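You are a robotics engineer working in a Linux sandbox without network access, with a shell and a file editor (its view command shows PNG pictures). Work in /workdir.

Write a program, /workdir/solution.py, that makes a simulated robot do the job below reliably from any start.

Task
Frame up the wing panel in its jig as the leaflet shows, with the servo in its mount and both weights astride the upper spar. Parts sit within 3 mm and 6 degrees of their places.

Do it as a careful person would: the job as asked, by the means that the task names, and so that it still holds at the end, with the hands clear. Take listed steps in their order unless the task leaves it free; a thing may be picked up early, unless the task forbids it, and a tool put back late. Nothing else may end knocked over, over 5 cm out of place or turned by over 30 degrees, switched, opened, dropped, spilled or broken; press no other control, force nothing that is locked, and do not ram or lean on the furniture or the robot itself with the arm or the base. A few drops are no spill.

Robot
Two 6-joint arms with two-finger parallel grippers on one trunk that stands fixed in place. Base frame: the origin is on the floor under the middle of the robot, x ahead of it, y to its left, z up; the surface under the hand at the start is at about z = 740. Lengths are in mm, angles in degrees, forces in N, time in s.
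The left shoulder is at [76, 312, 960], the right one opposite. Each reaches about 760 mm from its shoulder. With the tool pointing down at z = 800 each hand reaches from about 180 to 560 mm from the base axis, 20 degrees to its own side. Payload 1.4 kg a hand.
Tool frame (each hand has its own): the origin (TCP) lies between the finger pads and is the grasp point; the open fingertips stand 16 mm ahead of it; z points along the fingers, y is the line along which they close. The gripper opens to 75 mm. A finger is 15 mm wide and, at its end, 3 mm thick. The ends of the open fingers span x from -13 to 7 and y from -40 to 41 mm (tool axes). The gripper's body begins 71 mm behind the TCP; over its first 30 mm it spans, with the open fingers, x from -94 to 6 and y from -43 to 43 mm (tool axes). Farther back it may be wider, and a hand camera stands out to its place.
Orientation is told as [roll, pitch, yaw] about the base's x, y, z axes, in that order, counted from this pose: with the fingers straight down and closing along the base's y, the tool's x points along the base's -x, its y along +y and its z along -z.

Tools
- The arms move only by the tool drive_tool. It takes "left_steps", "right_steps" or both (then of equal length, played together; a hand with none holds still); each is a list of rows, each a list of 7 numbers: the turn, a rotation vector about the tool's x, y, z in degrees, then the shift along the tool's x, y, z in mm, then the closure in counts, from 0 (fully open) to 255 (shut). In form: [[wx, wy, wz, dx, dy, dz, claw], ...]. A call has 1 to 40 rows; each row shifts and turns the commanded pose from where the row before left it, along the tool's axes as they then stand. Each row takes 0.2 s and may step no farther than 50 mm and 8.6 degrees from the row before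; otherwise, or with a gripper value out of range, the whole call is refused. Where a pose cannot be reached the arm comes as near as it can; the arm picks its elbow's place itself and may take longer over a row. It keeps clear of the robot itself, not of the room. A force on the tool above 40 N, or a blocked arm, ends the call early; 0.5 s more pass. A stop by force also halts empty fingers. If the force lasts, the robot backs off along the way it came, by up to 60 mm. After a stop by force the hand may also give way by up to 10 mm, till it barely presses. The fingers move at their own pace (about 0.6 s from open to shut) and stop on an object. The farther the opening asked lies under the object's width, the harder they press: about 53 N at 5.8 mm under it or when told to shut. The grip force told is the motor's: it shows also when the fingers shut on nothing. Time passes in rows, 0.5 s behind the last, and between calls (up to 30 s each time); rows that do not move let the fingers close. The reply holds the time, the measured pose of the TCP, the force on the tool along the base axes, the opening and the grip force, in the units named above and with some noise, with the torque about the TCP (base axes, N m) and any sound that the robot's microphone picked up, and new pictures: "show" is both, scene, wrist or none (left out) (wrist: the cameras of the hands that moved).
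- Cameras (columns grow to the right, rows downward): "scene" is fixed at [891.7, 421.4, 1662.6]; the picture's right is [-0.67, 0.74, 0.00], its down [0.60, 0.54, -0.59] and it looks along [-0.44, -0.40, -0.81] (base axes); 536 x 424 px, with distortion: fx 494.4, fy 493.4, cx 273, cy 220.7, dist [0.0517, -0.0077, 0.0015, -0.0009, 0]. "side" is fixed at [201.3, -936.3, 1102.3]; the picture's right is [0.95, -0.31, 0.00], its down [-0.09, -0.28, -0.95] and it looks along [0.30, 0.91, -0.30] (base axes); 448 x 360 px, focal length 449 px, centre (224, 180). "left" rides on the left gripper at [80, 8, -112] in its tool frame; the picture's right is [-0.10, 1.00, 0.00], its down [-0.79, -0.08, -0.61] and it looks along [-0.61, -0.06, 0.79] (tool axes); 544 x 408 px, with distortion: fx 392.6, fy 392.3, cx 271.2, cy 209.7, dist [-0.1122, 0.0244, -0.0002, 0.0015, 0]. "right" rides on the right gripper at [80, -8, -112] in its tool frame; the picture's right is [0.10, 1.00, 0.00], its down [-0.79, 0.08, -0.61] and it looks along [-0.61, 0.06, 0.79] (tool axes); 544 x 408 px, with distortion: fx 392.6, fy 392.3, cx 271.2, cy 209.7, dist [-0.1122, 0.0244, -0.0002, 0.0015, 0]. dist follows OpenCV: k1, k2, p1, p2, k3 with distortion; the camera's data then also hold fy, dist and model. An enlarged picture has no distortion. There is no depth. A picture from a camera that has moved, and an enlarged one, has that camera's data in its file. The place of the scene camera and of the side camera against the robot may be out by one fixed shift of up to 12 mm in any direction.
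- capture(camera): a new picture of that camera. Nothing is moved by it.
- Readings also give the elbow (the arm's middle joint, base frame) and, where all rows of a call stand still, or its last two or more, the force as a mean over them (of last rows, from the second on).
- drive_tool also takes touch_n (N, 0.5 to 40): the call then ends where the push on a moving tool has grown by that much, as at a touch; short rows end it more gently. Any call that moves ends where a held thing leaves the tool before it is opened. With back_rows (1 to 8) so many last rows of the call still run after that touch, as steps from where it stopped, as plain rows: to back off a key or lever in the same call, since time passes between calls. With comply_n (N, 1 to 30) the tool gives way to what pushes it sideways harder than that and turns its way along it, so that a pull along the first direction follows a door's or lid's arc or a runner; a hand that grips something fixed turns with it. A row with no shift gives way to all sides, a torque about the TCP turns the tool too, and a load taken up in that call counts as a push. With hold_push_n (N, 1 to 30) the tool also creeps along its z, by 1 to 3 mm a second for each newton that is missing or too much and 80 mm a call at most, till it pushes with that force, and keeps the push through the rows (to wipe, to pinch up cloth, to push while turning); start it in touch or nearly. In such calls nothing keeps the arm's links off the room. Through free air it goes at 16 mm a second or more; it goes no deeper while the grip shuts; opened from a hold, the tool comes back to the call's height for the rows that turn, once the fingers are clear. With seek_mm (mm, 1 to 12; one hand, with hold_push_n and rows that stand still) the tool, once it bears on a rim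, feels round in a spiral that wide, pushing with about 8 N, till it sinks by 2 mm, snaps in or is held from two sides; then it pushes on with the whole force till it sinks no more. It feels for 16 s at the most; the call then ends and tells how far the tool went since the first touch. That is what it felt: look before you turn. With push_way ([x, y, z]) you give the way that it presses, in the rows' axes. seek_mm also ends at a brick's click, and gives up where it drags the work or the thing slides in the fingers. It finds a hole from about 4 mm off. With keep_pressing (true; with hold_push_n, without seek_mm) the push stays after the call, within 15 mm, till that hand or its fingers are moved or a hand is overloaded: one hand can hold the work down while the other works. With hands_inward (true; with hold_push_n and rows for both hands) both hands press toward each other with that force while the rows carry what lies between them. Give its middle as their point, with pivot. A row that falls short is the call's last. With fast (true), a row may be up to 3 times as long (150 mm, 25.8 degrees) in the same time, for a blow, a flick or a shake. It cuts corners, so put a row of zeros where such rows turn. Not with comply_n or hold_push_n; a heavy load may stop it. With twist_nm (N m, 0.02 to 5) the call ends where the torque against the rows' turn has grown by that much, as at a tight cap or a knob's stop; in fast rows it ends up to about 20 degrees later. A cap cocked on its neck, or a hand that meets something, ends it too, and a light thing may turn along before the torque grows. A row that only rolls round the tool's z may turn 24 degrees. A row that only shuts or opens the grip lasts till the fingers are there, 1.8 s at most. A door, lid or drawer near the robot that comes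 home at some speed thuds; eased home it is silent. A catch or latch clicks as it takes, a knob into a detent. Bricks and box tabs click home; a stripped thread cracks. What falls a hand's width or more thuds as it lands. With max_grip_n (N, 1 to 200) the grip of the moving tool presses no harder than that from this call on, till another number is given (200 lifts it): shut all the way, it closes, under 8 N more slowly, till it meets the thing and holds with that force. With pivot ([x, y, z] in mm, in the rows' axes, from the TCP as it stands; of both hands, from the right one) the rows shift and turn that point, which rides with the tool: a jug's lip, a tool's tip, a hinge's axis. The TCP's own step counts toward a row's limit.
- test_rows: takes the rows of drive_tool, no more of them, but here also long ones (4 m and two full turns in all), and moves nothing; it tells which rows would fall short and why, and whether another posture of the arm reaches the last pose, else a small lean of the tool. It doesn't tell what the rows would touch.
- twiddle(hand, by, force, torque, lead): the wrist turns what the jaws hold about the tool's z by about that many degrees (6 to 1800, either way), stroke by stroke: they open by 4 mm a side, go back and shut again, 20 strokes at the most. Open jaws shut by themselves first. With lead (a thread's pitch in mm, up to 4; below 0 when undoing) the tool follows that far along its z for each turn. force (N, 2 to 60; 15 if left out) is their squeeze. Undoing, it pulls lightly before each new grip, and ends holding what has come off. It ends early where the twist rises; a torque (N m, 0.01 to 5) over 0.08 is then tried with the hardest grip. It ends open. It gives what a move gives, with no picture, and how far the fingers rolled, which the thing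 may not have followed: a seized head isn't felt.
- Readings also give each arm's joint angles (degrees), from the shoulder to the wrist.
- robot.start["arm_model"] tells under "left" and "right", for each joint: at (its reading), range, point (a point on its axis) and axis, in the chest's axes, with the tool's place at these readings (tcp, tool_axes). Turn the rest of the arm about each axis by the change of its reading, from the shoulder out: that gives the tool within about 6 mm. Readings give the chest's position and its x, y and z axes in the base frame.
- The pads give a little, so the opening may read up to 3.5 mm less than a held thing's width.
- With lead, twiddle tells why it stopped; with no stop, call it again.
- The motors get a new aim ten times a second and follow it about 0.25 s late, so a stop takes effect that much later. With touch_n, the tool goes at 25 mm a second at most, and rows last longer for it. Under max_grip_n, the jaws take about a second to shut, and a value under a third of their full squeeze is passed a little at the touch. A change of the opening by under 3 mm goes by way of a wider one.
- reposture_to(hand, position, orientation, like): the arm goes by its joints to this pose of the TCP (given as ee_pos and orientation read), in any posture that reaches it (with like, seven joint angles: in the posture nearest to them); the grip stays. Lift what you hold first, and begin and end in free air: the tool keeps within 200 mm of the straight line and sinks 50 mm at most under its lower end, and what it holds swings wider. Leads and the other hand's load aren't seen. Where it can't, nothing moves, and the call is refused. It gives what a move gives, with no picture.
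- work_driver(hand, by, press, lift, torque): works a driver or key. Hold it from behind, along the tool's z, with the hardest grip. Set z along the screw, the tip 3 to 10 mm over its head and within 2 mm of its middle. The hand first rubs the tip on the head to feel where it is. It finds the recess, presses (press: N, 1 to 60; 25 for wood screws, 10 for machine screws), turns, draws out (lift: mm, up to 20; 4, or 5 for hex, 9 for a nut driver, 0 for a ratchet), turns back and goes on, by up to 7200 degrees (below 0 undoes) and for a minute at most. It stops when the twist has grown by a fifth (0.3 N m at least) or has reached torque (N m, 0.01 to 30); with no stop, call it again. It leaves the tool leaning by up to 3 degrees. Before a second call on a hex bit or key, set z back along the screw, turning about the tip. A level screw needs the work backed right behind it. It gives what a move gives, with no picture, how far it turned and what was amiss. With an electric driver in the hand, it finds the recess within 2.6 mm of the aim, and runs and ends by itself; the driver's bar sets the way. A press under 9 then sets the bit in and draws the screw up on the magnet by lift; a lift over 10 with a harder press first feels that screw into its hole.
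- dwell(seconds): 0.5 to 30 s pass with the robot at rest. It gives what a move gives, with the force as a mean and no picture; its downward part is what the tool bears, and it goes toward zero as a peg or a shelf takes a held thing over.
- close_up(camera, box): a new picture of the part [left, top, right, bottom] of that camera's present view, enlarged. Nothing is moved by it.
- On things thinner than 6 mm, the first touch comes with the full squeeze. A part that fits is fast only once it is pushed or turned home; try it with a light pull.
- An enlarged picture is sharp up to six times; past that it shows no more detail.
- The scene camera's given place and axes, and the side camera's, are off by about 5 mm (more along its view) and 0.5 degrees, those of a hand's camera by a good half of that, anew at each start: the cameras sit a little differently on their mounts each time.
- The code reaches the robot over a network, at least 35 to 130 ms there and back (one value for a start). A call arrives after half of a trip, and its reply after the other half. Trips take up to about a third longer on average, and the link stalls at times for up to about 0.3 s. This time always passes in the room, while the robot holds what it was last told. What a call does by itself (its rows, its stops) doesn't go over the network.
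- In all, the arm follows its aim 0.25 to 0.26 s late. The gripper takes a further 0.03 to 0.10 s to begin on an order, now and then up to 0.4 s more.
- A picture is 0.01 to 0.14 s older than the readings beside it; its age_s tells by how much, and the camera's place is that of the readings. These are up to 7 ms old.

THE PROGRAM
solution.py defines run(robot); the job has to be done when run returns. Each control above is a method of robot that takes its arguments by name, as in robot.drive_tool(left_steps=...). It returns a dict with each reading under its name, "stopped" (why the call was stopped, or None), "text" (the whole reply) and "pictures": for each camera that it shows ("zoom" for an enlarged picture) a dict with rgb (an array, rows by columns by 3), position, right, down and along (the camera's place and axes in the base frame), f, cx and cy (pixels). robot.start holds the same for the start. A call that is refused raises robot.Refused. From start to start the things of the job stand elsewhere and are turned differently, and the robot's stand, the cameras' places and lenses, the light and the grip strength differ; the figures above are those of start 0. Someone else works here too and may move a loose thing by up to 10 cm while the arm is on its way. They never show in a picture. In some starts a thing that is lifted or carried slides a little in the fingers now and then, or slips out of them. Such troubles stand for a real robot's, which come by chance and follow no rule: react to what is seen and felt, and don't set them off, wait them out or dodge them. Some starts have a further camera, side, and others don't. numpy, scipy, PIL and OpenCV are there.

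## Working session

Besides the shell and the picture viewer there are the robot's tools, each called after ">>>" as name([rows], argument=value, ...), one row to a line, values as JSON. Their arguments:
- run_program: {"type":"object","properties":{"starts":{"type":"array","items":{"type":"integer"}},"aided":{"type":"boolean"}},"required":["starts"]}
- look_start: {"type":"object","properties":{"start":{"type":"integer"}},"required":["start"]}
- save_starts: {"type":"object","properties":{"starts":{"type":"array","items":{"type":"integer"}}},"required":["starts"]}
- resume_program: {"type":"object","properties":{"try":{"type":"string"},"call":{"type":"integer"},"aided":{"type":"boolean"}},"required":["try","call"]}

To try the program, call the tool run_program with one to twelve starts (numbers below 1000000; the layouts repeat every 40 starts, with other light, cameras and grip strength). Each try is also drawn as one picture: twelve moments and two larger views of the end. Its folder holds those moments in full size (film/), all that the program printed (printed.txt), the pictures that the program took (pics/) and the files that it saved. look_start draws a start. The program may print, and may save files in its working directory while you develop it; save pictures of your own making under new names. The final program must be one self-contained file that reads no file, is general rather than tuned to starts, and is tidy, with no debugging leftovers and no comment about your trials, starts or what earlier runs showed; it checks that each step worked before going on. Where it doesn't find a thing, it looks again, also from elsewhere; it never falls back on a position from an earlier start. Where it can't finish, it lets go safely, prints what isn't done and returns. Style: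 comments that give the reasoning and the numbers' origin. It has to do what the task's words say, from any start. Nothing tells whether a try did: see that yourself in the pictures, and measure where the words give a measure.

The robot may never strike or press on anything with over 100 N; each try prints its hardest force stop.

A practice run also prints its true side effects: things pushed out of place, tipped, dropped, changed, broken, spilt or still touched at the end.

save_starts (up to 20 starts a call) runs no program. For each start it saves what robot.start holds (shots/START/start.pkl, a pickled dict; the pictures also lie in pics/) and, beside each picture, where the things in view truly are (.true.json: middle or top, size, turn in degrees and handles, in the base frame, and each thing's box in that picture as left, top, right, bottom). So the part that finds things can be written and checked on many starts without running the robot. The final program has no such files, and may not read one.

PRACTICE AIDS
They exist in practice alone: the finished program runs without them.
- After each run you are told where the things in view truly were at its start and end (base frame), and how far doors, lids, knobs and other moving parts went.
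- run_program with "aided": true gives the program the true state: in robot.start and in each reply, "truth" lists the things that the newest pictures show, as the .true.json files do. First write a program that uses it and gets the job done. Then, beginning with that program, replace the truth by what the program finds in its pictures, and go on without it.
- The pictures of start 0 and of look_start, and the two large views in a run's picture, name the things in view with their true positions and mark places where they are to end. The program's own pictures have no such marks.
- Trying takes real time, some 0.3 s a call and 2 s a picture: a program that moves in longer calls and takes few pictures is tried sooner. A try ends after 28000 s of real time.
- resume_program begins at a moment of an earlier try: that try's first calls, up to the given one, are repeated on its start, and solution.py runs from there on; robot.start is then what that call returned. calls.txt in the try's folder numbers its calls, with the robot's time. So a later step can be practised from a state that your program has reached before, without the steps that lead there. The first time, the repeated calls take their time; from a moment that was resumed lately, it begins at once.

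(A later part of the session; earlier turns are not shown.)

```bash
cd /workdir; wc -l src/*.py; cat src/00_head.py src/10_geometry.py src/20_vision.py
```

```text
     9 src/00_head.py
    89 src/10_geometry.py
   378 src/20_vision.py
   113 src/30_models.py
   111 src/35_kinds.py
   139 src/40_chain.py
   211 src/50_arm.py
   294 src/60_cell.py
   260 src/65_finding.py
   184 src/70_planning.py
   122 src/80_handling.py
   172 src/90_job.py
  2082 total
"""Frames up a model wing panel in its jig, in the order of the leaflet."""
from functools import reduce
from itertools import product

import cv2
import numpy as np
from scipy.spatial.transform import Rotation


# ======================================================================================
# Poses.  A pose is a 4x4 matrix in mm; a twist is (turn vector in rad, shift in mm).
# ======================================================================================

DEG = np.pi / 180
UP = np.array([0., 0., 1.])
TOOL_DOWN = np.diag([-1., 1., -1.])      # the tool's axes at orientation [0, 0, 0]


def pose(R=None, p=(0, 0, 0)):
    T = np.eye(4)
    if R is not None:
        T[:3, :3] = R
    T[:3, 3] = p
    return T


def at(x=0., y=0., z=0., roll=0., pitch=0., yaw=0.):
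    return pose(Rotation.from_euler('xyz', [roll, pitch, yaw], degrees=True).as_matrix(), (x, y, z))


def inv(T):
    return pose(T[:3, :3].T, -T[:3, :3].T @ T[:3, 3])


def apply(T, points):
    return np.asarray(points, float) @ T[:3, :3].T + T[:3, 3]


def turn(vector):
    return cv2.Rodrigues(np.asarray(vector, float))[0]


def turn_vector(R):
    return Rotation.from_matrix(R).as_rotvec()


def from_twist(t):
    return pose(turn(t[:3]), t[3:])


def to_twist(T):
    return np.r_[turn_vector(T[:3, :3]), T[:3, 3]]


def cross_matrix(v):
    return np.array([[0, -v[2], v[1]], [v[2], 0, -v[0]], [-v[1], v[0], 0]])


def adjoint(T):
    """Carries a twist from the frame T into the frame that T is given in."""
    A = np.zeros((6, 6))
    A[:3, :3] = A[3:, 3:] = T[:3, :3]
    A[3:, :3] = cross_matrix(T[:3, 3]) @ T[:3, :3]
    return A


def spread(degrees, mm):
    """Covariance of a twist from its standard deviations (one number, or one per axis)."""
    return np.diag(np.r_[np.ones(3) * degrees * DEG, np.ones(3) * mm] ** 2)


def carried(T, cov):
    A = adjoint(T)
    return A @ cov @ A.T


def shifted(T, by):
    return pose(T[:3, :3], T[:3, 3] + by)


def swung(T, point, vector):
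    """The pose turned about a point by a turn vector."""
    return at(*point) @ pose(turn(vector)) @ at(*-point) @ T


def heading(T):
    return np.degrees(np.arctan2(T[1, 0], T[0, 0]))


def tilt(T):
    return np.degrees(np.arccos(np.clip(T[2, 2], -1, 1)))


def gap(A, B):
    """Distance (mm) and angle (degrees) between two poses."""
    t = to_twist(inv(A) @ B)
    return np.linalg.norm(t[3:]), np.degrees(np.linalg.norm(t[:3]))

# ======================================================================================
# Seeing.  Every thing is a polyhedron.  It is drawn at its expected pose, the picture is
# searched across each drawn edge for a step of the expected colours, and the pose is
# moved until drawn and found edges agree.
# ======================================================================================

# Per paint: warmth = log(red / blue) and log brightness of a face turned upward.  Only
# their differences across an edge are used, so exposure and colour cast drop out.
PAINTS = dict(unknown=(0., 0.), plate=(-.15, -.45), mat=(-.05, -.1), blue=(-.9, -.45), spruce=(.6, .2),
              balsa=(.4, .35), brown=(.85, -.4), orange=(1.4, -.2), red=(1.2, -.45), brass=(1.2, .1),
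              black=(0., -1.3), white=(0., .35), robot=(0., -1.4))
PAINT = {name: i for i, name in enumerate(PAINTS)}
PAINT_LOOK = np.array(list(PAINTS.values()))


class Solid:
    """Corners, faces (corner lists, anticlockwise from outside) and a paint for each face."""

    rounding = 0.                          # mm by which rounded edges draw its outline in

    def __init__(self, corners, faces, paints):
        self.corners, self.faces, self.paints = np.array(corners, float), faces, np.array(paints)
        normals, edges, waiting = [], [], {}
        for i, face in enumerate(faces):
            p = self.corners[face]
            n = np.cross(p - p[0], np.roll(p, -1, 0) - p[0]).sum(0)
            normals.append(n / max(np.linalg.norm(n), 1e-9))
            for a, b in zip(face, face[1:] + face[:1]):
                if (b, a) in waiting:
                    edges.append((a, b, i, waiting.pop((b, a))))
                else:
                    waiting[a, b] = i
        self.normals, self.edges = np.array(normals), np.array(edges)
        self.anchors = self.corners[[face[0] for face in faces]]
        longest = max(map(len, faces))
        self.padded = np.array([face + face[:1] * (longest - len(face)) for face in faces])

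    def edge_points(self, spacing):
        return np.vstack([np.linspace(a, b, int(np.linalg.norm(b - a) / spacing) + 2)
                          for a, b in self.corners[self.edges[:, :2]]])


def prism(outline, axis, low, high, paint):
    """An outline in the two other axes (in x, y, z order), drawn out along the given axis."""
    outline = np.array(outline, float)
    x, y = outline.T
    if (x @ np.roll(y, -1) > y @ np.roll(x, -1)) == (axis == 1):
        outline = outline[::-1]
    n = len(outline)
    corners = np.vstack([np.insert(outline, axis, end, 1) for end in (low, high)])
    faces = [list(range(n))[::-1], list(range(n, 2 * n))]
    faces += [[i, (i + 1) % n, (i + 1) % n + n, i + n] for i in range(n)]
    return Solid(corners, faces, [PAINT[paint]] * len(faces))


def loft(rings, paint):
    """A solid through a row of outlines that have the same number of corners."""
    n, corners = len(rings[0]), np.vstack(rings)
    faces = [list(range(n))[::-1], list(range(len(corners) - n, len(corners)))]
    faces += [[k + i, k + (i + 1) % n, k + (i + 1) % n + n, k + i + n]
              for k in range(0, len(corners) - n, n) for i in range(n)]
    solid = Solid(corners, faces, [PAINT[paint]] * len(faces))
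    outward = solid.normals[0] @ (corners[0] - corners.mean(0)) > 0
    return solid if outward else Solid(corners, [face[::-1] for face in faces], solid.paints)


def box(x, y, z, paint):
    return prism([(x[0], y[0]), (x[1], y[0]), (x[1], y[1]), (x[0], y[1])], 2, *z, paint)


def union(solids):
    corners, faces, paints = [], [], []
    for s in solids:
        faces += [[i + len(corners) for i in face] for face in s.faces]
        corners += list(s.corners)
        paints += list(s.paints)
    return Solid(corners, faces, paints)


def moved(solid, T):
    return Solid(apply(T, solid.corners), solid.faces, solid.paints)


class View:
    """An enlarged picture (those have no distortion) with its camera's data."""

    def __init__(self, picture):
        self.rgb = picture['rgb'].astype(np.float32)
        self.f, self.centre = picture['f'], np.array([picture['cx'], picture['cy']])
        self.height, self.width = self.rgb.shape[:2]
        axes = np.array([picture['right'], picture['down'], picture['along']]).T
        self.told = pose(Rotation.from_matrix(axes).as_matrix(), picture['position'])
        self.smooth = cv2.GaussianBlur(self.rgb, (0, 0), .7)

    def project(self, points):
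        """Pixels of points in the camera's frame."""
        return points[..., :2] / np.maximum(points[..., 2:], 1e-3) * self.f + self.centre

    def rays(self, pixels):
        flat = (np.asarray(pixels, float) - self.centre) / self.f
        return np.concatenate([flat, np.ones_like(flat[..., :1])], -1)

    def hues(self):
        """log(red / green), log(blue / green) and brightness, with the grey surroundings made neutral."""
        rgb = self.smooth + 12
        hues = np.log(rgb[..., ::2] / rgb[..., 1:2])
        some, grey = hues[::4, ::4][rgb[::4, ::4, 1] > 70], np.zeros(2)
        for _ in range(4):
            weight = np.exp(-((some - grey) ** 2).sum(1) / .03)
            grey = weight @ some / (weight.sum() + 1e-9)
        return hues[..., 0] - grey[0], hues[..., 1] - grey[1], self.smooth.mean(2)

    def colours(self, pixels):
        pixels = pixels.astype(np.float32)
        return cv2.remap(self.smooth, pixels[..., 0], pixels[..., 1], cv2.INTER_CUBIC,
                         borderMode=cv2.BORDER_REPLICATE)


def warmth_and_light(rgb):
    rgb = np.maximum(rgb, 0) + 12          # the offset keeps the grain of dark pixels out
    return np.stack([np.log(rgb[..., 0] / rgb[..., 2]), np.log(rgb.mean(-1))], -1)


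def clip_near(p, near=15.):
    """The part of a polygon that lies in front of the camera."""
    kept = []
    for a, b in zip(p, np.roll(p, -1, 0)):
        if a[2] >= near:
            kept.append(a)
        if (a[2] >= near) != (b[2] >= near):
            kept.append(a + (b - a) * (near - a[2]) / (b[2] - a[2]))
    return np.array(kept)


class Drawing:
    """Depth-buffer drawing of (solid, pose in the camera's frame) pairs, over a backdrop if one is given."""

    def __init__(self, view, things, up, backdrop=None):
        shape, self.view, self.up = (view.height, view.width), view, up
        if backdrop is None:
            self.nearness, self.face = np.zeros(shape, np.float32), np.zeros(shape, np.int32)     # nearness: 1 / depth
            looks, paints = [np.zeros((1, 2))], [[PAINT['unknown']]]
        else:
            self.nearness, self.face = backdrop.nearness.copy(), backdrop.face.copy()
            looks, paints = [backdrop.looks], [backdrop.paints]
        columns = ((np.arange(view.width) - view.centre[0]) / view.f).astype(np.float32)
        rows = ((np.arange(view.height) - view.centre[1]) / view.f).astype(np.float32)[:, None]
        first = self.first = len(looks[0])      # faces from this number on are not the backdrop's
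        for solid, T in things:
            corners, normals = apply(T, solid.corners), solid.normals @ T[:3, :3].T
            offsets = (apply(T, solid.anchors) * normals).sum(1)
            pixels = view.project(corners)
            spans = pixels[solid.padded]
            in_view = (spans.max(1) > 0).all(1) & (spans.min(1) < shape[::-1]).all(1)
            for i in np.flatnonzero((offsets < -1e-3) & in_view):
                face = solid.faces[i]
                outline = pixels[face]
                if corners[face, 2].min() < 15:
                    cut = clip_near(corners[face])
                    if len(cut) < 3:
                        continue
                    outline = view.project(cut)
                x0, y0 = np.maximum(outline.min(0), 0).astype(int)
                x1, y1 = np.minimum(outline.max(0) + 2, shape[::-1]).astype(int)
                if x1 <= x0 or y1 <= y0:
                    continue
                inside = np.zeros((y1 - y0, x1 - x0), np.uint8)
                cv2.fillPoly(inside, [np.round((outline - (x0, y0)) * 8).astype(np.int32)], 1, shift=3)
                a, b, c = normals[i] / offsets[i]
                nearness = np.minimum(a * columns[x0:x1] + (b * rows[y0:y1] + c),
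                                      1 / max(corners[face, 2].min(), 15))
                front = (inside > 0) & (nearness > self.nearness[y0:y1, x0:x1])
                self.nearness[y0:y1, x0:x1][front] = nearness[front]
                self.face[y0:y1, x0:x1][front] = first + i
            look = PAINT_LOOK[solid.paints].copy()
            look[:, 1] -= .55 * (1 - np.maximum(normals @ up, 0))     # upright faces get less light
            looks.append(look)
            paints.append(solid.paints)
            first += len(look)
        self.looks, self.paints = np.concatenate(looks), np.concatenate(paints)
        self.paint = self.paints[self.face]


class Edges:
    """Points on a solid's visible edges, each with the colour steps found across it."""

    CANDIDATES = 3

    def __init__(self, view, drawing, solid, T, reach, spacing=5, margin=5):
        self.view, self.T = view, T
        self.sample(view, drawing, solid, T, spacing, margin)
        if len(self.points):
            self.search(view, int(np.ceil(reach)))
            self.offset += (self.outward * solid.rounding * view.f / self.points[:, 2])[:, None]

    def sample(self, view, drawing, solid, T, spacing, margin):
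        corners, normals = apply(T, solid.corners), solid.normals @ T[:3, :3].T
        facing = (apply(T, solid.anchors) * normals).sum(1) < 0
        e = solid.edges[facing[solid.edges[:, 2]] | facing[solid.edges[:, 3]]]
        a, b = corners[e[:, 0]], corners[e[:, 1]]
        depth = np.maximum((a[:, 2] + b[:, 2]) / 2, 60)
        length = np.minimum(np.linalg.norm(b - a, axis=1) * view.f / depth,
                            np.linalg.norm(view.project(b) - view.project(a), axis=1))
        count = np.where(length > 4, np.maximum(length // spacing, 1), 0).astype(int)
        which = np.repeat(np.arange(len(e)), count)
        share = (np.arange(len(which)) - np.repeat(np.cumsum(count) - count, count) + 1) / (count[which] + 1)
        points = a[which] + (b - a)[which] * share[:, None]
        pixels = view.project(points)
        along = view.project(points + (b - a)[which] * 1e-3) - pixels
        along /= np.maximum(np.linalg.norm(along, axis=1, keepdims=True), 1e-12)
        across = along[:, ::-1] * (-1, 1)
        keep = (points[:, 2] > 20) & (pixels > 5).all(1) & (pixels < (view.width - 6, view.height - 6)).all(1)
        keep = np.flatnonzero(keep)
        sides = [tuple(np.round(pixels[keep] + across[keep] * s).astype(int).T[::-1]) for s in (-1.8, 0, 1.8)]
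        in_front = 1 / np.maximum(drawing.nearness[sides[1]], 1e-9) > points[keep, 2] * (1 - 4 / view.f) - .5
        by_robot = grown(drawing.paint == PAINT['robot'], margin)
        step = drawing.looks[drawing.face[sides[2]]] - drawing.looks[drawing.face[sides[0]]]
        step /= (.25, .6)                  # how much each of the two varies within one paint
        good = in_front & (np.linalg.norm(step, axis=1) > .75) & ~by_robot[sides[1]]
        keep = keep[good]
        own = [(drawing.face[side] >= drawing.first) * 1. for side in sides[::2]]
        self.step, self.edge, self.outward = step[good], which[keep], (own[0] - own[1])[good]
        self.points, self.pixels, self.across = points[keep], pixels[keep], across[keep]

    def search(self, view, reach):
        offsets = np.arange(-reach - 3, reach + 4)
        line = self.pixels[:, None] + self.across[:, None] * offsets[:, None]
        sideways = self.across[:, None, ::-1] * (-1, 1)
        rgb = sum(view.colours(line + sideways * s) for s in (-1.2, 0, 1.2)) / 3
        look = warmth_and_light(rgb) / (.25, .6)
        found = look[:, 5:-1] - look[:, 1:-5]
        match = (found * self.step[:, None]).sum(2) / (self.step ** 2).sum(1)[:, None]
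        blown = np.clip((rgb.max(2) - 230) / 15, 0, 1)      # glare takes the warmth out of pale wood
        match += .5 * (blown[:, 5:-1] - blown[:, 1:-5]) * np.clip(2 * self.step[:, 1:], -1, 1)
        slope = rgb[:, 3:-1] - rgb[:, 1:-3]
        strength = np.hypot(1.5 * (slope[..., 0] - slope[..., 2]), .7 * slope.mean(2))
        before, here, after = strength[:, :-2], strength[:, 1:-1], strength[:, 2:]
        inside = ((line[:, 3:-3] > 2) & (line[:, 3:-3] < (view.width - 3, view.height - 3))).all(2)
        score = ((here >= before) & (here > after) & inside) * np.clip((match - .15) / .4, 0, 1)
        score = score * np.clip(here / 14, 0, 1)
        peak = offsets[3:-3] + .5 * (before - after) / np.minimum(before - 2 * here + after, -1e-6)
        best = np.argsort(-score + 1e-3 * abs(offsets[3:-3]), 1)[:, :self.CANDIDATES]
        self.score = np.take_along_axis(score, best, 1)
        self.offset = np.where(self.score > 0, np.take_along_axis(peak, best, 1), 1e3)

    def jacobian(self):
        """Pixels across each edge for a twist of the solid in its own frame."""
        p, n = self.points, self.across
        g = np.c_[n, -(n * p[:, :2]).sum(1) / p[:, 2]] * (self.view.f / p[:, 2:])
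        return np.c_[np.cross(p, g), g] @ adjoint(self.T)

    def noise(self, found):
        """Covariance (pixels) of the found offsets.

        Errors along one edge go together, most of all where a corner is rounded between two faces.
        Bright faces bleed into dark ones, and the model may be a little too thick or thin: without
        these two, a thin part's width would pass for its distance.
        """
        edge, outward, darkward = self.edge[found], self.outward[found], np.sign(self.step[found, 1])
        per_mm = self.view.f / self.points[found, 2]
        along_edge = np.hypot(.2, np.where(outward == 0, .25, .06) * per_mm)
        return (.45 ** 2 * np.eye(len(edge)) + np.outer(along_edge, along_edge) * (edge == edge[:, None])
                + .25 ** 2 * np.outer(darkward, darkward) + .08 ** 2 * np.outer(outward * per_mm, outward * per_mm))

    def weigh(self, moves, blur):
        """For expected moves across the edges: each point's weight, found offset and likelihood."""
        near = self.score * np.exp(-.5 * np.minimum(((self.offset - moves[..., None]) / blur) ** 2, 60))
        total = near.sum(-1)
        offset = (near * self.offset).sum(-1) / np.maximum(total, 1e-12)
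        return total / (total + .15), offset, np.log1p(near.max(-1) / .15)


class Sighting:
    """A fitted pose, the covariance of its twist, and the share and count of edge points found."""

    def __init__(self, T, cov, share=0., count=0, information=None):
        self.T, self.cov, self.share, self.count = T, cov, share, count
        self.information = np.zeros((6, 6)) if information is None else information

    def good(self, share=.5, count=25):
        return self.share >= share and self.count >= count

    def merit(self, miss=1):
        """Edge points found, less so much for each one missed."""
        return self.count * (1 + miss - miss / max(self.share, .05))


def track(backdrop, solid, T, cov):
    """Fits the pose (in the camera's frame) of a solid expected at T with twist covariance cov.

    The backdrop is the drawing of all else that is in view.
    """
    view, expected, stiffness, reach = backdrop.view, T, np.linalg.inv(cov), None
    result = Sighting(T, cov)
    for stage in range(3):
        drawing = Drawing(view, [(solid, T)], backdrop.up, backdrop)
        if reach is None:
            edges = Edges(view, drawing, solid, T, 0)
            if len(edges.points) < 8:
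                return result
            J = edges.jacobian()
            reach = np.clip(2.8 * np.sqrt(np.percentile(((J @ cov) * J).sum(1), 90)), 4, 45)
        edges = Edges(view, drawing, solid, T, reach)
        if len(edges.points) < 8:
            return result
        J, prior = edges.jacobian(), to_twist(inv(T) @ expected)
        # While it searches, all the points together count as 60 independent ones at most.
        worth = min(.5, 60 / len(J))
        twists = np.zeros((1, 6))
        if reach > 5:                      # a wide search has false minima: start from many poses
            draws = np.random.default_rng(0).normal(size=(int(4 * reach), 6))
            twists = np.vstack([twists, draws @ np.linalg.cholesky(cov).T * (1.2 if stage == 0 else .1)])
        pairs = (J[:, :, None] * J[:, None]).reshape(-1, 36)
        for blur in np.geomspace(np.clip(reach / 4, 1.5, 7), .7, 9):
            weight, offset, fit = edges.weigh(twists @ J.T, blur)
            weight = weight * worth / (.6 * blur) ** 2
            information = (weight @ pairs).reshape(-1, 6, 6)
            twists = np.linalg.solve(information + stiffness,
                                     ((weight * offset) @ J + stiffness @ prior)[..., None])[..., 0]
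            if len(twists) > 8:
                merit = fit.sum(1) * worth - .5 * (((twists - prior) @ stiffness) * (twists - prior)).sum(1)
                twists = twists[np.argsort(-merit)[:max(8, int(.6 * len(twists)))]]
        weight, offset, fit = edges.weigh(twists @ J.T, 1.)
        merit = fit.sum(1) * worth - .5 * (((twists - prior) @ stiffness) * (twists - prior)).sum(1)
        best = np.argmax(merit)
        found = weight[best] > .5
        trust = np.linalg.solve(edges.noise(found), J[found]).T
        information = trust @ J[found]
        twist = np.linalg.solve(information + stiffness, trust @ offset[best, found] + stiffness @ prior)
        T, move = T @ from_twist(twist), abs(J @ twist).max()
        result = Sighting(T, np.linalg.inv(information + stiffness), found.mean(), found.sum(), information)
        result.edges, result.found = edges, found
        if move < 1.5:
            break
        reach = np.clip(move / 3, 4, 8)
    return result


def grown(mask, pixels):
    return cv2.dilate(mask.astype(np.uint8), np.ones((2 * pixels + 1, 2 * pixels + 1))) > 0


def blobs(mask, smallest):
    """The pixels (column, row) of each connected patch of a mask."""
    count, labels, stats, _ = cv2.connectedComponentsWithStats(mask.astype(np.uint8))
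    return [np.argwhere(labels == i)[:, ::-1] for i in range(1, count) if stats[i, cv2.CC_STAT_AREA] >= smallest]


def match_spots(view, spots, points, T, cov):
    """Poses, best first, that lay a solid's points over spots in the picture: a coarse but wide search."""
    stiffness, blur = np.linalg.inv(cov), 7 * view.f / apply(T, points.mean(0))[2]     # 7 mm in pixels

    def pair(P, blur):
        misses = spots[:, None] - view.project(apply(P, points))
        nearest = (misses ** 2).sum(2).argmin(1)
        misses = misses[np.arange(len(spots)), nearest]
        return nearest, misses, np.exp(-.5 * (misses ** 2).sum(1) / blur ** 2)

    draws = np.random.default_rng(0).normal(size=(1500, 6)) @ np.linalg.cholesky(cov).T
    starts = sorted((T @ from_twist(t) for t in draws), key=lambda P: -pair(P, 1.5 * blur)[2].sum())
    found = []
    for P in starts[:60]:
        for width in blur * np.geomspace(1.5, .5, 7):
            nearest, misses, weight = pair(P, width)
            p = apply(P, points[nearest])
            J = []
            for n in np.eye(2):
                g = np.c_[np.tile(n, (len(p), 1)), -(p[:, :2] @ n) / p[:, 2]] * (view.f / p[:, 2:])
                J.append(np.c_[np.cross(p, g), g] @ adjoint(P))
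            J, weight, prior = np.vstack(J), np.tile(weight, 2) / width ** 2, to_twist(inv(P) @ T)
            P = P @ from_twist(np.linalg.solve((J.T * weight) @ J + stiffness,
                                               (J.T * weight) @ misses.T.ravel() + stiffness @ prior))
        found.append((pair(P, blur / 2)[2].sum() - .1 * prior @ stiffness @ prior, P))
    distinct = []
    for _, P in sorted(found, key=lambda item: -item[0]):
        if all(gap(P, other)[0] > 15 for other in distinct):
            distinct.append(P)
    return distinct[:3]
```

```bash
cd /workdir; cat src/30_models.py src/35_kinds.py src/40_chain.py
```

```text
# ======================================================================================
# Models, measured from close-ups.  The jig's frame has its origin on the plate under the
# middle of the fifth rib, x along the chord toward the trailing edge, y toward the root.
# Each part is drawn as it lies in the finished panel, with its origin on its underside.
# ======================================================================================

SLOTS = 152 - 38. * np.arange(9)         # y of the nine ribs, from the root
SPAR_X, CARBON_X = -25., (-55., 32.)
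MAT_Z, TABLE_Z = -14., -26.
TABLE_X, TABLE_Y = (-240., 175.), (-680., 640.)      # up to the leaflet, and to the wall at the root end
RACK_X, RACK_SLOTS = 35., 201 + 28. * np.arange(9)     # the rack for ribs, on the mat beyond the root
LANE_X, LANE_Z, LANES = -35., -2., (-222., -259., -296., -333., -370., -414.)      # the rack for strips
HALF_SPAN, FENCE_TOP = 156., 26.


def clip(middle, inner, height):
    """The outlines of a clip's two jaws; their chamfers take a part that is up to 1.6 mm off."""
    jaw = (inner, 0), (inner + 5, 0), (inner + 5, height), (inner + 1.2, height), (inner, height - 2.5)
    return [[(middle + s * across, z) for across, z in jaw] for s in (-1, 1)]


def rib_clips(y, paint):
    return [prism(jaw, 0, x - 6, x + 6, paint) for jaw in clip(y, 2.4, 7.6) for x in (-43, 55)]


def jig_solid():
    """The jig and the two racks that are fixed beside it."""
    pieces = [box((-102, 122), (-175, 175), (MAT_Z, 0), 'plate'), box((-90, 110), (164.7, 172), (0, .1), 'red')]
    pieces += [jaw for y in SLOTS for jaw in rib_clips(y, 'blue')]
    pieces += [prism(jaw, 1, y - 6, y + 6, 'blue') for jaw in clip(SPAR_X, 4.4, 5.5) for y in (133, -95)]
    for s in (-1, 1):
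        pieces += [box(x, (95 * s - 12, 95 * s + 12), (0, 6), 'blue') for x in ((-93.8, -87.8), (101.8, 107.8))]
        fence = (156.8, 0), (164.7, 0), (164.7, FENCE_TOP), (158.9, FENCE_TOP), (156.8, 19)
        pieces.append(prism([(s * y, z) for y, z in fence], 0, -90, 110, 'spruce'))
        pieces.append(box((LANE_X + 100 * s - 6, LANE_X + 100 * s + 6), (-434, -205), (MAT_Z, LANE_Z), 'spruce'))
    pieces += [moved(jaw, at(RACK_X, 0, MAT_Z)) for y in RACK_SLOTS for jaw in rib_clips(y, 'spruce')]
    return union(pieces)


def mat_solid():
    mat = box((-200, 130), (-440, 450), (TABLE_Z, MAT_Z), 'brown')
    mat.paints[1] = PAINT['mat']
    return mat


RIB_TOP = np.array([(-75, 12.8), (-67, 18.7), (-58.4, 21.7), (-51.6, 24.3), (-40, 27.1), (-29.4, 27.6),
                    (-20.6, 27.6), (-5, 27), (15, 23.7), (28.6, 20.4), (35.4, 18.8), (75, 7.8)])
NOTCH_FLOORS = {CARBON_X[0]: 17.2, SPAR_X: 20., CARBON_X[1]: 13.7}
RECESS_X, RECESS_FLOOR = 5., 18.         # the orange ribs' seat for the mount


def rib_height(x):
    return np.interp(x, *RIB_TOP.T)


def rib_solid(paint):
    """Every notch is 0.8 mm wider than what goes into it."""
    cuts = [(x, 4.4 if x == SPAR_X else 3.4, floor) for x, floor in NOTCH_FLOORS.items()]
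    cuts += [(RECESS_X, 16.4, RECESS_FLOOR)] * (paint == 'orange')
    pieces = [[(x, z)] for x, z in RIB_TOP if all(abs(x - middle) > half + .1 for middle, half, _ in cuts)]
    for middle, half, floor in cuts:
        a, b = middle - half, middle + half
        pieces.append([(a, rib_height(a)), (a, floor), (b, floor), (b, rib_height(b))])
    under = [(75, 0), (SPAR_X + 4.4, 0), (SPAR_X + 4.4, 8.3), (SPAR_X - 4.4, 8.3), (SPAR_X - 4.4, 0), (-75, 0)]
    return prism(sum(sorted(pieces), []) + under, 1, -2, 2, paint)


def strip(outline, paint):
    return prism(outline, 1, -HALF_SPAN, HALF_SPAN, paint)


def mount_solid():
    """A flange 32 x 42 x 3 on a body 32 x 33 x 8, with a hole 12.8 x 23.8."""
    side = [(-16.5, 0), (16.5, 0), (16.5, 8), (21, 8), (21, 11), (-21, 11), (-21, 8), (-16.5, 8)]
    end = [(11.9, 0), (16.5, 0), (16.5, 8), (21, 8), (21, 11), (11.9, 11)]
    return union([prism(side, 0, *x, 'red') for x in ((-16, -6.4), (6.4, 16))]
                 + [prism([(s * y, z) for y, z in end], 0, -6.4, 6.4, 'red') for s in (-1, 1)])


def servo_solid():
    """Body, two tabs, the label, and the hub toward -y with its white horn."""
    hub = [(5.5 * np.cos(a), 5.5 * np.sin(a) - 5.7) for a in np.arange(12) * 30 * DEG]
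    return union([box((-6, 6), (-11.5, 11.5), (0, 22.3), 'black'), prism(hub, 2, 22.3, 25.5, 'black'),
                  box((-2, 2), (-8.1, 7.1), (25.5, 26.8), 'white'),
                  box((-6.05, -6), (-9.2, 9.2), (4, 10), 'spruce')]
                 + [box((-6, 6), y, (15.3, 16.8), 'black') for y in ((-16, -11.5), (11.5, 16))])


def weight_solid():
    outline = (-18, 0), (-5, 0), (-5, 10), (5, 10), (5, 0), (18, 0), (18, 26), (-18, 26)
    return prism(outline, 1, -13, 13, 'brass')


def fingers_solid(opening, paint='robot'):
    """The two fingers in the tool's frame: z, x from and to, and thickness, from the tip back."""
    rings = (16, -8, 5, 2.9), (-15.5, -29.5, 8.5, 6.1), (-57, -47, 9, 23)
    return union([loft([[(x, s * (opening / 2 + y), z) for x, y in ((b, 0), (b, t), (a, .8 * t), (a, 0))]
                        for z, a, b, t in rings], paint) for s in (-1, 1)])


JIG, MAT = jig_solid(), mat_solid()
CLIPS = np.array([(x, y + s, 5) for y in SLOTS for x in (-43, 55) for s in (-5, 5)]
                 + [(SPAR_X + s, y, 4) for y in (133, -95) for s in (-7, 7)]
                 + [(x, y, 4) for x in (-91, 105) for y in (-95, 95)])      # middles of the blue pieces
CHEST_FRONT, CHEST_TOP = 155., 893.      # the plate that bears the shoulders, in the base frame
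CHEST = box((-100, CHEST_FRONT + 15), (-465, 465), (825, CHEST_TOP + 5), 'robot')
WRIST = union([box((-50, 12), (-72, 72), (-71, -56), 'robot'), box((-94, 12), (-72, 72), (-100, -71), 'robot'),
               box((-80, -8), (-36, 36), (-270, -100), 'robot')])
FINGERTIP = at(-1.5, 0, 16)              # the middle of the fingers' ends in the tool's frame
FINGER_POINTS = fingers_solid(1e-3).edge_points(1.5)
BODY_POINTS = union([WRIST, box((70, 106), (-22, 22), (-141, -105), 'robot')]).edge_points(25)     # with the camera
HAND_OUTLINE = np.vstack([fingers_solid(40).corners, BODY_POINTS])


# ======================================================================================
# The kinds of parts: how each may be gripped, and how it may lie.
# ======================================================================================

class Grasp:
    """The tool's pose in a part's frame, the width between the pads, and how second-rate it is."""

    def __init__(self, tool, width, cost):
        self.tool, self.width, self.cost = tool, width, cost

    def fits(self, opening):
        """The pads give, so the opening may read up to 3.5 mm too little."""
        return max(self.width - 4, 2) < opening < self.width + 2


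def pinches(point, across, width, cost, leans=range(-45, 46, 15), beyond=0.):
    """Grasps that close across a point (across: 0 along y, 90 along x), with the fingertips so far beyond it."""
    return [Grasp(at(*point, yaw=across + flip) @ at(pitch=lean) @ pose(TOOL_DOWN) @ at(z=beyond) @ inv(FINGERTIP),
                  width, cost + (min(abs(lean), 45) / 30) ** 2 * .6) for flip in (0, 180) for lean in leans]


class Kind:
    """hue: the name of its colour test.  reversible: it fits either way round.  kg: what the arm has to bear."""

    def __init__(self, name, solid, hue, grasps, reversible=False, kg=0., rounding=0.):
        self.name, self.solid, self.hue, self.reversible, self.kg = name, solid, hue, reversible, kg
        self.grasps, solid.rounding = sorted(grasps, key=lambda grasp: grasp.cost), rounding
        low, high = solid.corners.min(0), solid.corners.max(0)
        self.size, self.middle = high - low, (high + low) / 2
        self.corners = box(*zip(low, high), 'unknown').corners
        self.outline, self.surface = box(*zip(low, high), 'unknown').edge_points(20), solid.edge_points(self.size.max() / 150 + 1)
        self.guided = self.corners[:4]     # the points that meet the guides


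class Rib(Kind):
    LYING = spread([2.5, .2, .5], [1.5, .5, .2])     # its play in a pair of clips
    SEATED = spread([2, .1, .3], [.5, .3, .15])      # and over the lower spar
    ASKEW = spread([6, 3, 2], [3, 2, 3])             # how far off it may be if it has not gone in
    GUESSED, GUESSES = spread(5, 4), 10              # how far off a guess from its outline is, and how many to try
    WEIGHTS = 1., .7                                 # how much a miss in x and y matters as it goes in
    SWING = 1.5                                      # degrees that move its far end across its guide
    RESTS = at(), at(roll=90), at(roll=-90)
    SKEW = .2                                        # degrees by which it may lie askew between the pads

    def __init__(self, paint):
        # Held ahead of its middle, the nose is in the camera's view.  Beside a fence the grip must be shallow.
        grasps = [grasp for x, far in ((-28, 0), (-12, .3)) for z in (14, 17, 20, 23)
                  for grasp in pinches((x, 0, z), 0, 4, far + ((z - 14) / 7) ** 2, range(-45, 16, 15))]
        super().__init__(paint + ' rib', rib_solid(paint), 'wood', grasps)
        self.guided = np.array([(-43., 0, 0), (55, 0, 0)])


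class Strip(Kind):
    LYING = spread([.1, .5, .5], [1.5, 1.5, .3])
    SEATED = spread([.05, .5, .15], [.5, .6, .2])
    ASKEW = spread([1.2, 6, 1], 3)
    GUESSED, GUESSES = spread([.5, 2, 1.5], [3, 8, 1]), 6
    WEIGHTS = 1., .8
    SWING = .7
    RESTS = at(),
    SKEW = .5

    def __init__(self, name, outline, paint, shoulder, reversible=False):
        """shoulder: the height under which the pads must get on both sides, or the strip is squeezed out."""
        width, grasps = np.ptp(np.array(outline)[:, 0]), []
        for y, z, lean in product((-95, -57, -19, 19, 57, 95), (-2, 0, 1.5, 3, 4.5), range(-45, 46, 15)):
            bite = shoulder - z + 3 * abs(np.sin(lean * DEG))
            if bite > 1.5:                 # the fingers go down between two ribs
                grasps += pinches((0, y, z), 90, width, (y / 65) ** 2 + 5 / bite ** 2 + .15 * (z + 2), [lean])
        super().__init__(name, prism(outline, 1, -HALF_SPAN, HALF_SPAN, paint), 'dark' if paint == 'black' else 'wood',
                         grasps, reversible)


class Block(Kind):
    LYING = spread(1.5, 1.)
    SEATED = spread([.7, .7, 2], [.7, 1.2, .3])
    ASKEW = spread(6, 3.5)
    GUESSED, GUESSES = spread(7, 2.5), 14
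    WEIGHTS = 1., 1.
    SWING = 3.
    RESTS = at(), at(pitch=90), at(pitch=-90), at(roll=90), at(roll=-90), at(roll=180)
    SKEW = 1.


def block_pinches(width, across, points, beyonds):
    """Grasps from all round at (point, cost) pairs and (depth, cost) pairs."""
    return [grasp for (point, cost), (beyond, more) in product(points, beyonds)
            for grasp in pinches(point, across, width, cost + more, range(-180, 180, 10), beyond)]


BALSA_RIB, BROWN_RIB, ORANGE_RIB = Rib('balsa'), Rib('brown'), Rib('orange')
SPRUCE_SPAR = Strip('spruce spar', [(-4, 0), (4, 0), (4, 8), (-4, 8)], 'spruce', 8, reversible=True)
CARBON_SPAR = Strip('carbon spar', [(-3, 0), (3, 0), (3, 6), (-3, 6)], 'black', 6, reversible=True)
LEADING_EDGE = Strip('leading edge', [(-4, 0), (6, 0), (6, 12.6), (0, 10.2), (-4, 7.2), (-6, 3.5)], 'balsa', 3.5)
TRAILING_EDGE = Strip('trailing edge', [(-13, 0), (13, 0), (13, 1.8), (-13, 7.8)], 'balsa', 1.8)
# Grasps off the middle serve for a part that leans on the mat's edge or lies on its side.
MOUNT = Block('mount', mount_solid(), 'red', reversible=True, grasps=(
    block_pinches(32, 90, [((0, 0, 7), 0), ((0, -10, 7), 1.5), ((0, 10, 7), 1.5)], [(4, 0), (1, .7)])
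    + block_pinches(42, 0, [((0, 0, 9.5), 1), ((-9, 0, 9.5), 2.5), ((9, 0, 9.5), 2.5)], [(4, 0)])))
# In its mount the servo can only be held above its tabs.
SERVO = Block('servo', servo_solid(), 'dark', rounding=.3, grasps=(
    [grasp for beyond, cost in ((9, 0), (3, .5), (1.5, 1.5)) for grasp in pinches((0, 0, 20), 90, 12, cost, beyond=beyond)]
    + block_pinches(12, 90, [((0, 0, 12), .5)], [(3, 0)])
    + block_pinches(32, 0, [((0, 0, 16), 1), ((-4, 0, 16), 2), ((4, 0, 16), 2)], [(3.5, 0), (1, 1.5)])))
WEIGHT = Block('weight', weight_solid(), 'brass', reversible=True, kg=.19, rounding=.25, grasps=(
    block_pinches(36, 90, [((0, 0, 15), 0)], [(3, 0), (-3, 1.5)])
    + block_pinches(26, 0, [((0, 0, 18), .3), ((-8, 0, 18), 2), ((8, 0, 18), 2)], [(4, 0)])))
KIT = {BALSA_RIB: 5, BROWN_RIB: 2, ORANGE_RIB: 2, SPRUCE_SPAR: 2, CARBON_SPAR: 2, LEADING_EDGE: 1, TRAILING_EDGE: 1,
       MOUNT: 1, SERVO: 1, WEIGHT: 2}

# ======================================================================================
# Kinematics, and a filter that learns where the hands truly are from pictures of the jig.
# ======================================================================================

JOINTS = [0, 1, 3, 4, 5, 6]              # the readings' third entry is no joint


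class Chain:
    """An arm's kinematics in the base frame, from robot.start['arm_model']; angles in degrees."""

    MASSES = np.array([1.5, 1., .5, .4, .7])      # kg, upper arm to gripper; only ratios matter

    def __init__(self, model, chest):
        self.zero = np.array(model['at'])[JOINTS]
        self.low, self.high = np.array(model['range'])[JOINTS].T
        self.points = np.array(model['point'])[JOINTS] + chest
        self.axes = np.array(model['axis'])[JOINTS]
        self.axes /= np.linalg.norm(self.axes, axis=1, keepdims=True)
        self.tool = pose(Rotation.from_matrix(np.array(model['tool_axes']).T).as_matrix(), model['tcp'] + chest)

    def forward(self, q):
        """The tool's pose, and a point on and the direction of each joint's axis."""
        R, p = np.eye(3), np.zeros(3)
        points, axes = np.zeros((6, 3)), np.zeros((6, 3))
        for i, (point, axis) in enumerate(zip(self.points, self.axes)):
            points[i], axes[i] = R @ point + p, R @ axis
            R = R @ turn(axis * (q[i] - self.zero[i]) * DEG)
            p = points[i] - R @ point
        return pose(R, p) @ self.tool, points, axes

    def pose(self, q):
        return self.forward(q)[0]

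    def jacobian(self, q):
        """The tool's pose and its twist (in its own frame) per degree of each joint."""
        T, points, axes = self.forward(q)
        R = T[:3, :3]
        return T, np.vstack([(axes @ R).T, (np.cross(axes, T[:3, 3] - points) @ R).T]) * DEG

    def torques(self, q):
        """Gravity's torque on each joint in N m; the joints give way in proportion to it."""
        T, points, axes = self.forward(q)
        middles = np.vstack([(points[1:4] + points[2:5]) / 2, points[5], apply(T, (-44, 0, -95))])
        torques = np.zeros(6)
        for j in range(1, 5):
            moment = self.MASSES[j - 1:] @ (middles[j - 1:] - points[j])
            torques[j] = (axes[j, 1] * moment[0] - axes[j, 0] * moment[1]) * 9.81e-3
        return torques

    def guess(self, T):
        """An elbow-up posture that faces the pose, to start the solver from."""
        q = np.array([self.zero[0], 30., 85., 60., 90., 0.])
        wrist = apply(T, (-44, 0, -165)) - self.points[0]
        now = self.points[3] - self.points[0]
        q[0] += self.axes[0, 2] * np.degrees(np.arctan2(wrist[1], wrist[0]) - np.arctan2(now[1], now[0]))
        left = self.pose(q)[:3, :3].T @ T[:3, :3]
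        sense = (self.tool[:3, :3].T @ self.axes[5])[2]
        q[5] = np.sign(sense) * np.degrees(np.arctan2(left[1, 0] - left[0, 1], left[0, 0] + left[1, 1]))
        return q

    def solve(self, T, q=None):
        """The joints that come nearest to a pose, and how far off (mm) that leaves the tool."""
        q = self.guess(T) if q is None else np.array(q, float)
        lever = np.array([200., 200., 200., 1., 1., 1.])
        for _ in range(25):
            now, J = self.jacobian(q)
            miss, J = to_twist(inv(now) @ T) * lever, J * lever[:, None]
            if np.linalg.norm(miss) < .005:
                break
            step = np.linalg.solve(J.T @ J + .002 * np.eye(6), J.T @ miss)
            q = np.clip(q + step * min(1, 20 / max(abs(step).max(), 1e-9)), self.low, self.high)
            q[2] = max(q[2], 18)           # the elbow is straight at 14 degrees
        return q, np.linalg.norm(miss)

    def ease(self, q):
        """Degrees left to the nearest joint limit or to a nearly straight elbow."""
        return min((q - self.low).min(), (self.high - q).min(), (q[2] - 28) / 2)


class Calibration:
    """Kalman filter for the jig's place and each arm's errors.

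    true joint = reading + offset + flex * gravity torque + slack.  Slack stands for play and
    whatever else the model lacks: it is forgotten as the joints move on.  The camera sits on
    the hand with an error of its own.
    """

    OFFSET, FLEX, SLACK, MOUNT = (np.arange(6) + 6 * k for k in range(4))
    SLACK_DEGREES = np.array([.15, .15, .2, .2, .12, .12])

    def __init__(self):
        self.jig = at(470, -85, 766)       # in the base frame; the search begins in the middle of the arms' reach
        self.first = {'left': 6, 'right': 30}
        # Sizes of the errors: from the robot's description; flex in degrees per N m, as fitted.
        arm = np.r_[1.5, 1.5, 2., 2., 2., 2.5, 1e-3, .1, .15, .4, .6, 1e-3, self.SLACK_DEGREES,
                    [.35 * DEG] * 3, [2.] * 3]
        self.cov = np.diag(np.r_[.05 * DEG, .05 * DEG, 3 * DEG, 50, 60, 2, arm, arm] ** 2)
        self.state = np.zeros(54)
        for first in self.first.values():
            self.state[first + self.FLEX] = 0, .05, .4, .45, .8, 0

    def part(self, side, which):
        return self.state[self.first[side] + which]

    def true_joints(self, side, chain, q):
        return (q + self.part(side, self.OFFSET) + self.part(side, self.SLACK)
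                + self.part(side, self.FLEX) * chain.torques(q))

    def drift(self, side, travel):
        """Lets the slack fade after the joints have moved by so many degrees."""
        i = self.first[side] + self.SLACK
        keep = np.exp(-travel / 25 - .25 * min(travel, 1.))
        self.state[i] *= keep
        self.cov[i] *= keep
        self.cov[:, i] *= keep
        self.cov[i, i] += (1 - keep ** 2) * self.SLACK_DEGREES ** 2

    def camera(self, side, chain, mount, q):
        """The camera's pose in the jig's frame, and its twist per unit of the state."""
        tool, J = chain.jacobian(self.true_joints(side, chain, q))
        mount = mount @ from_twist(self.part(side, self.MOUNT))
        T, J = inv(self.jig) @ tool @ mount, adjoint(inv(mount)) @ J
        H, first = np.zeros((6, 54)), self.first[side]
        H[:, :6] = -adjoint(inv(T))
        H[:, first + self.OFFSET] = H[:, first + self.SLACK] = J
        H[:, first + self.FLEX] = J * chain.torques(q)
        H[:, first + self.MOUNT] = np.eye(6)
        return T, H

    def update(self, H, miss, information):
        """Takes in a measured twist; its information matrix may be singular."""
        gain = self.cov @ H.T @ np.linalg.solve(np.eye(6) + information @ H @ self.cov @ H.T, information)
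        self.state += gain @ miss
        self.cov -= gain @ H @ self.cov
        self.cov = (self.cov + self.cov.T) / 2
        self.jig = self.jig @ from_twist(self.state[:6])
        self.state[:6] = 0
```

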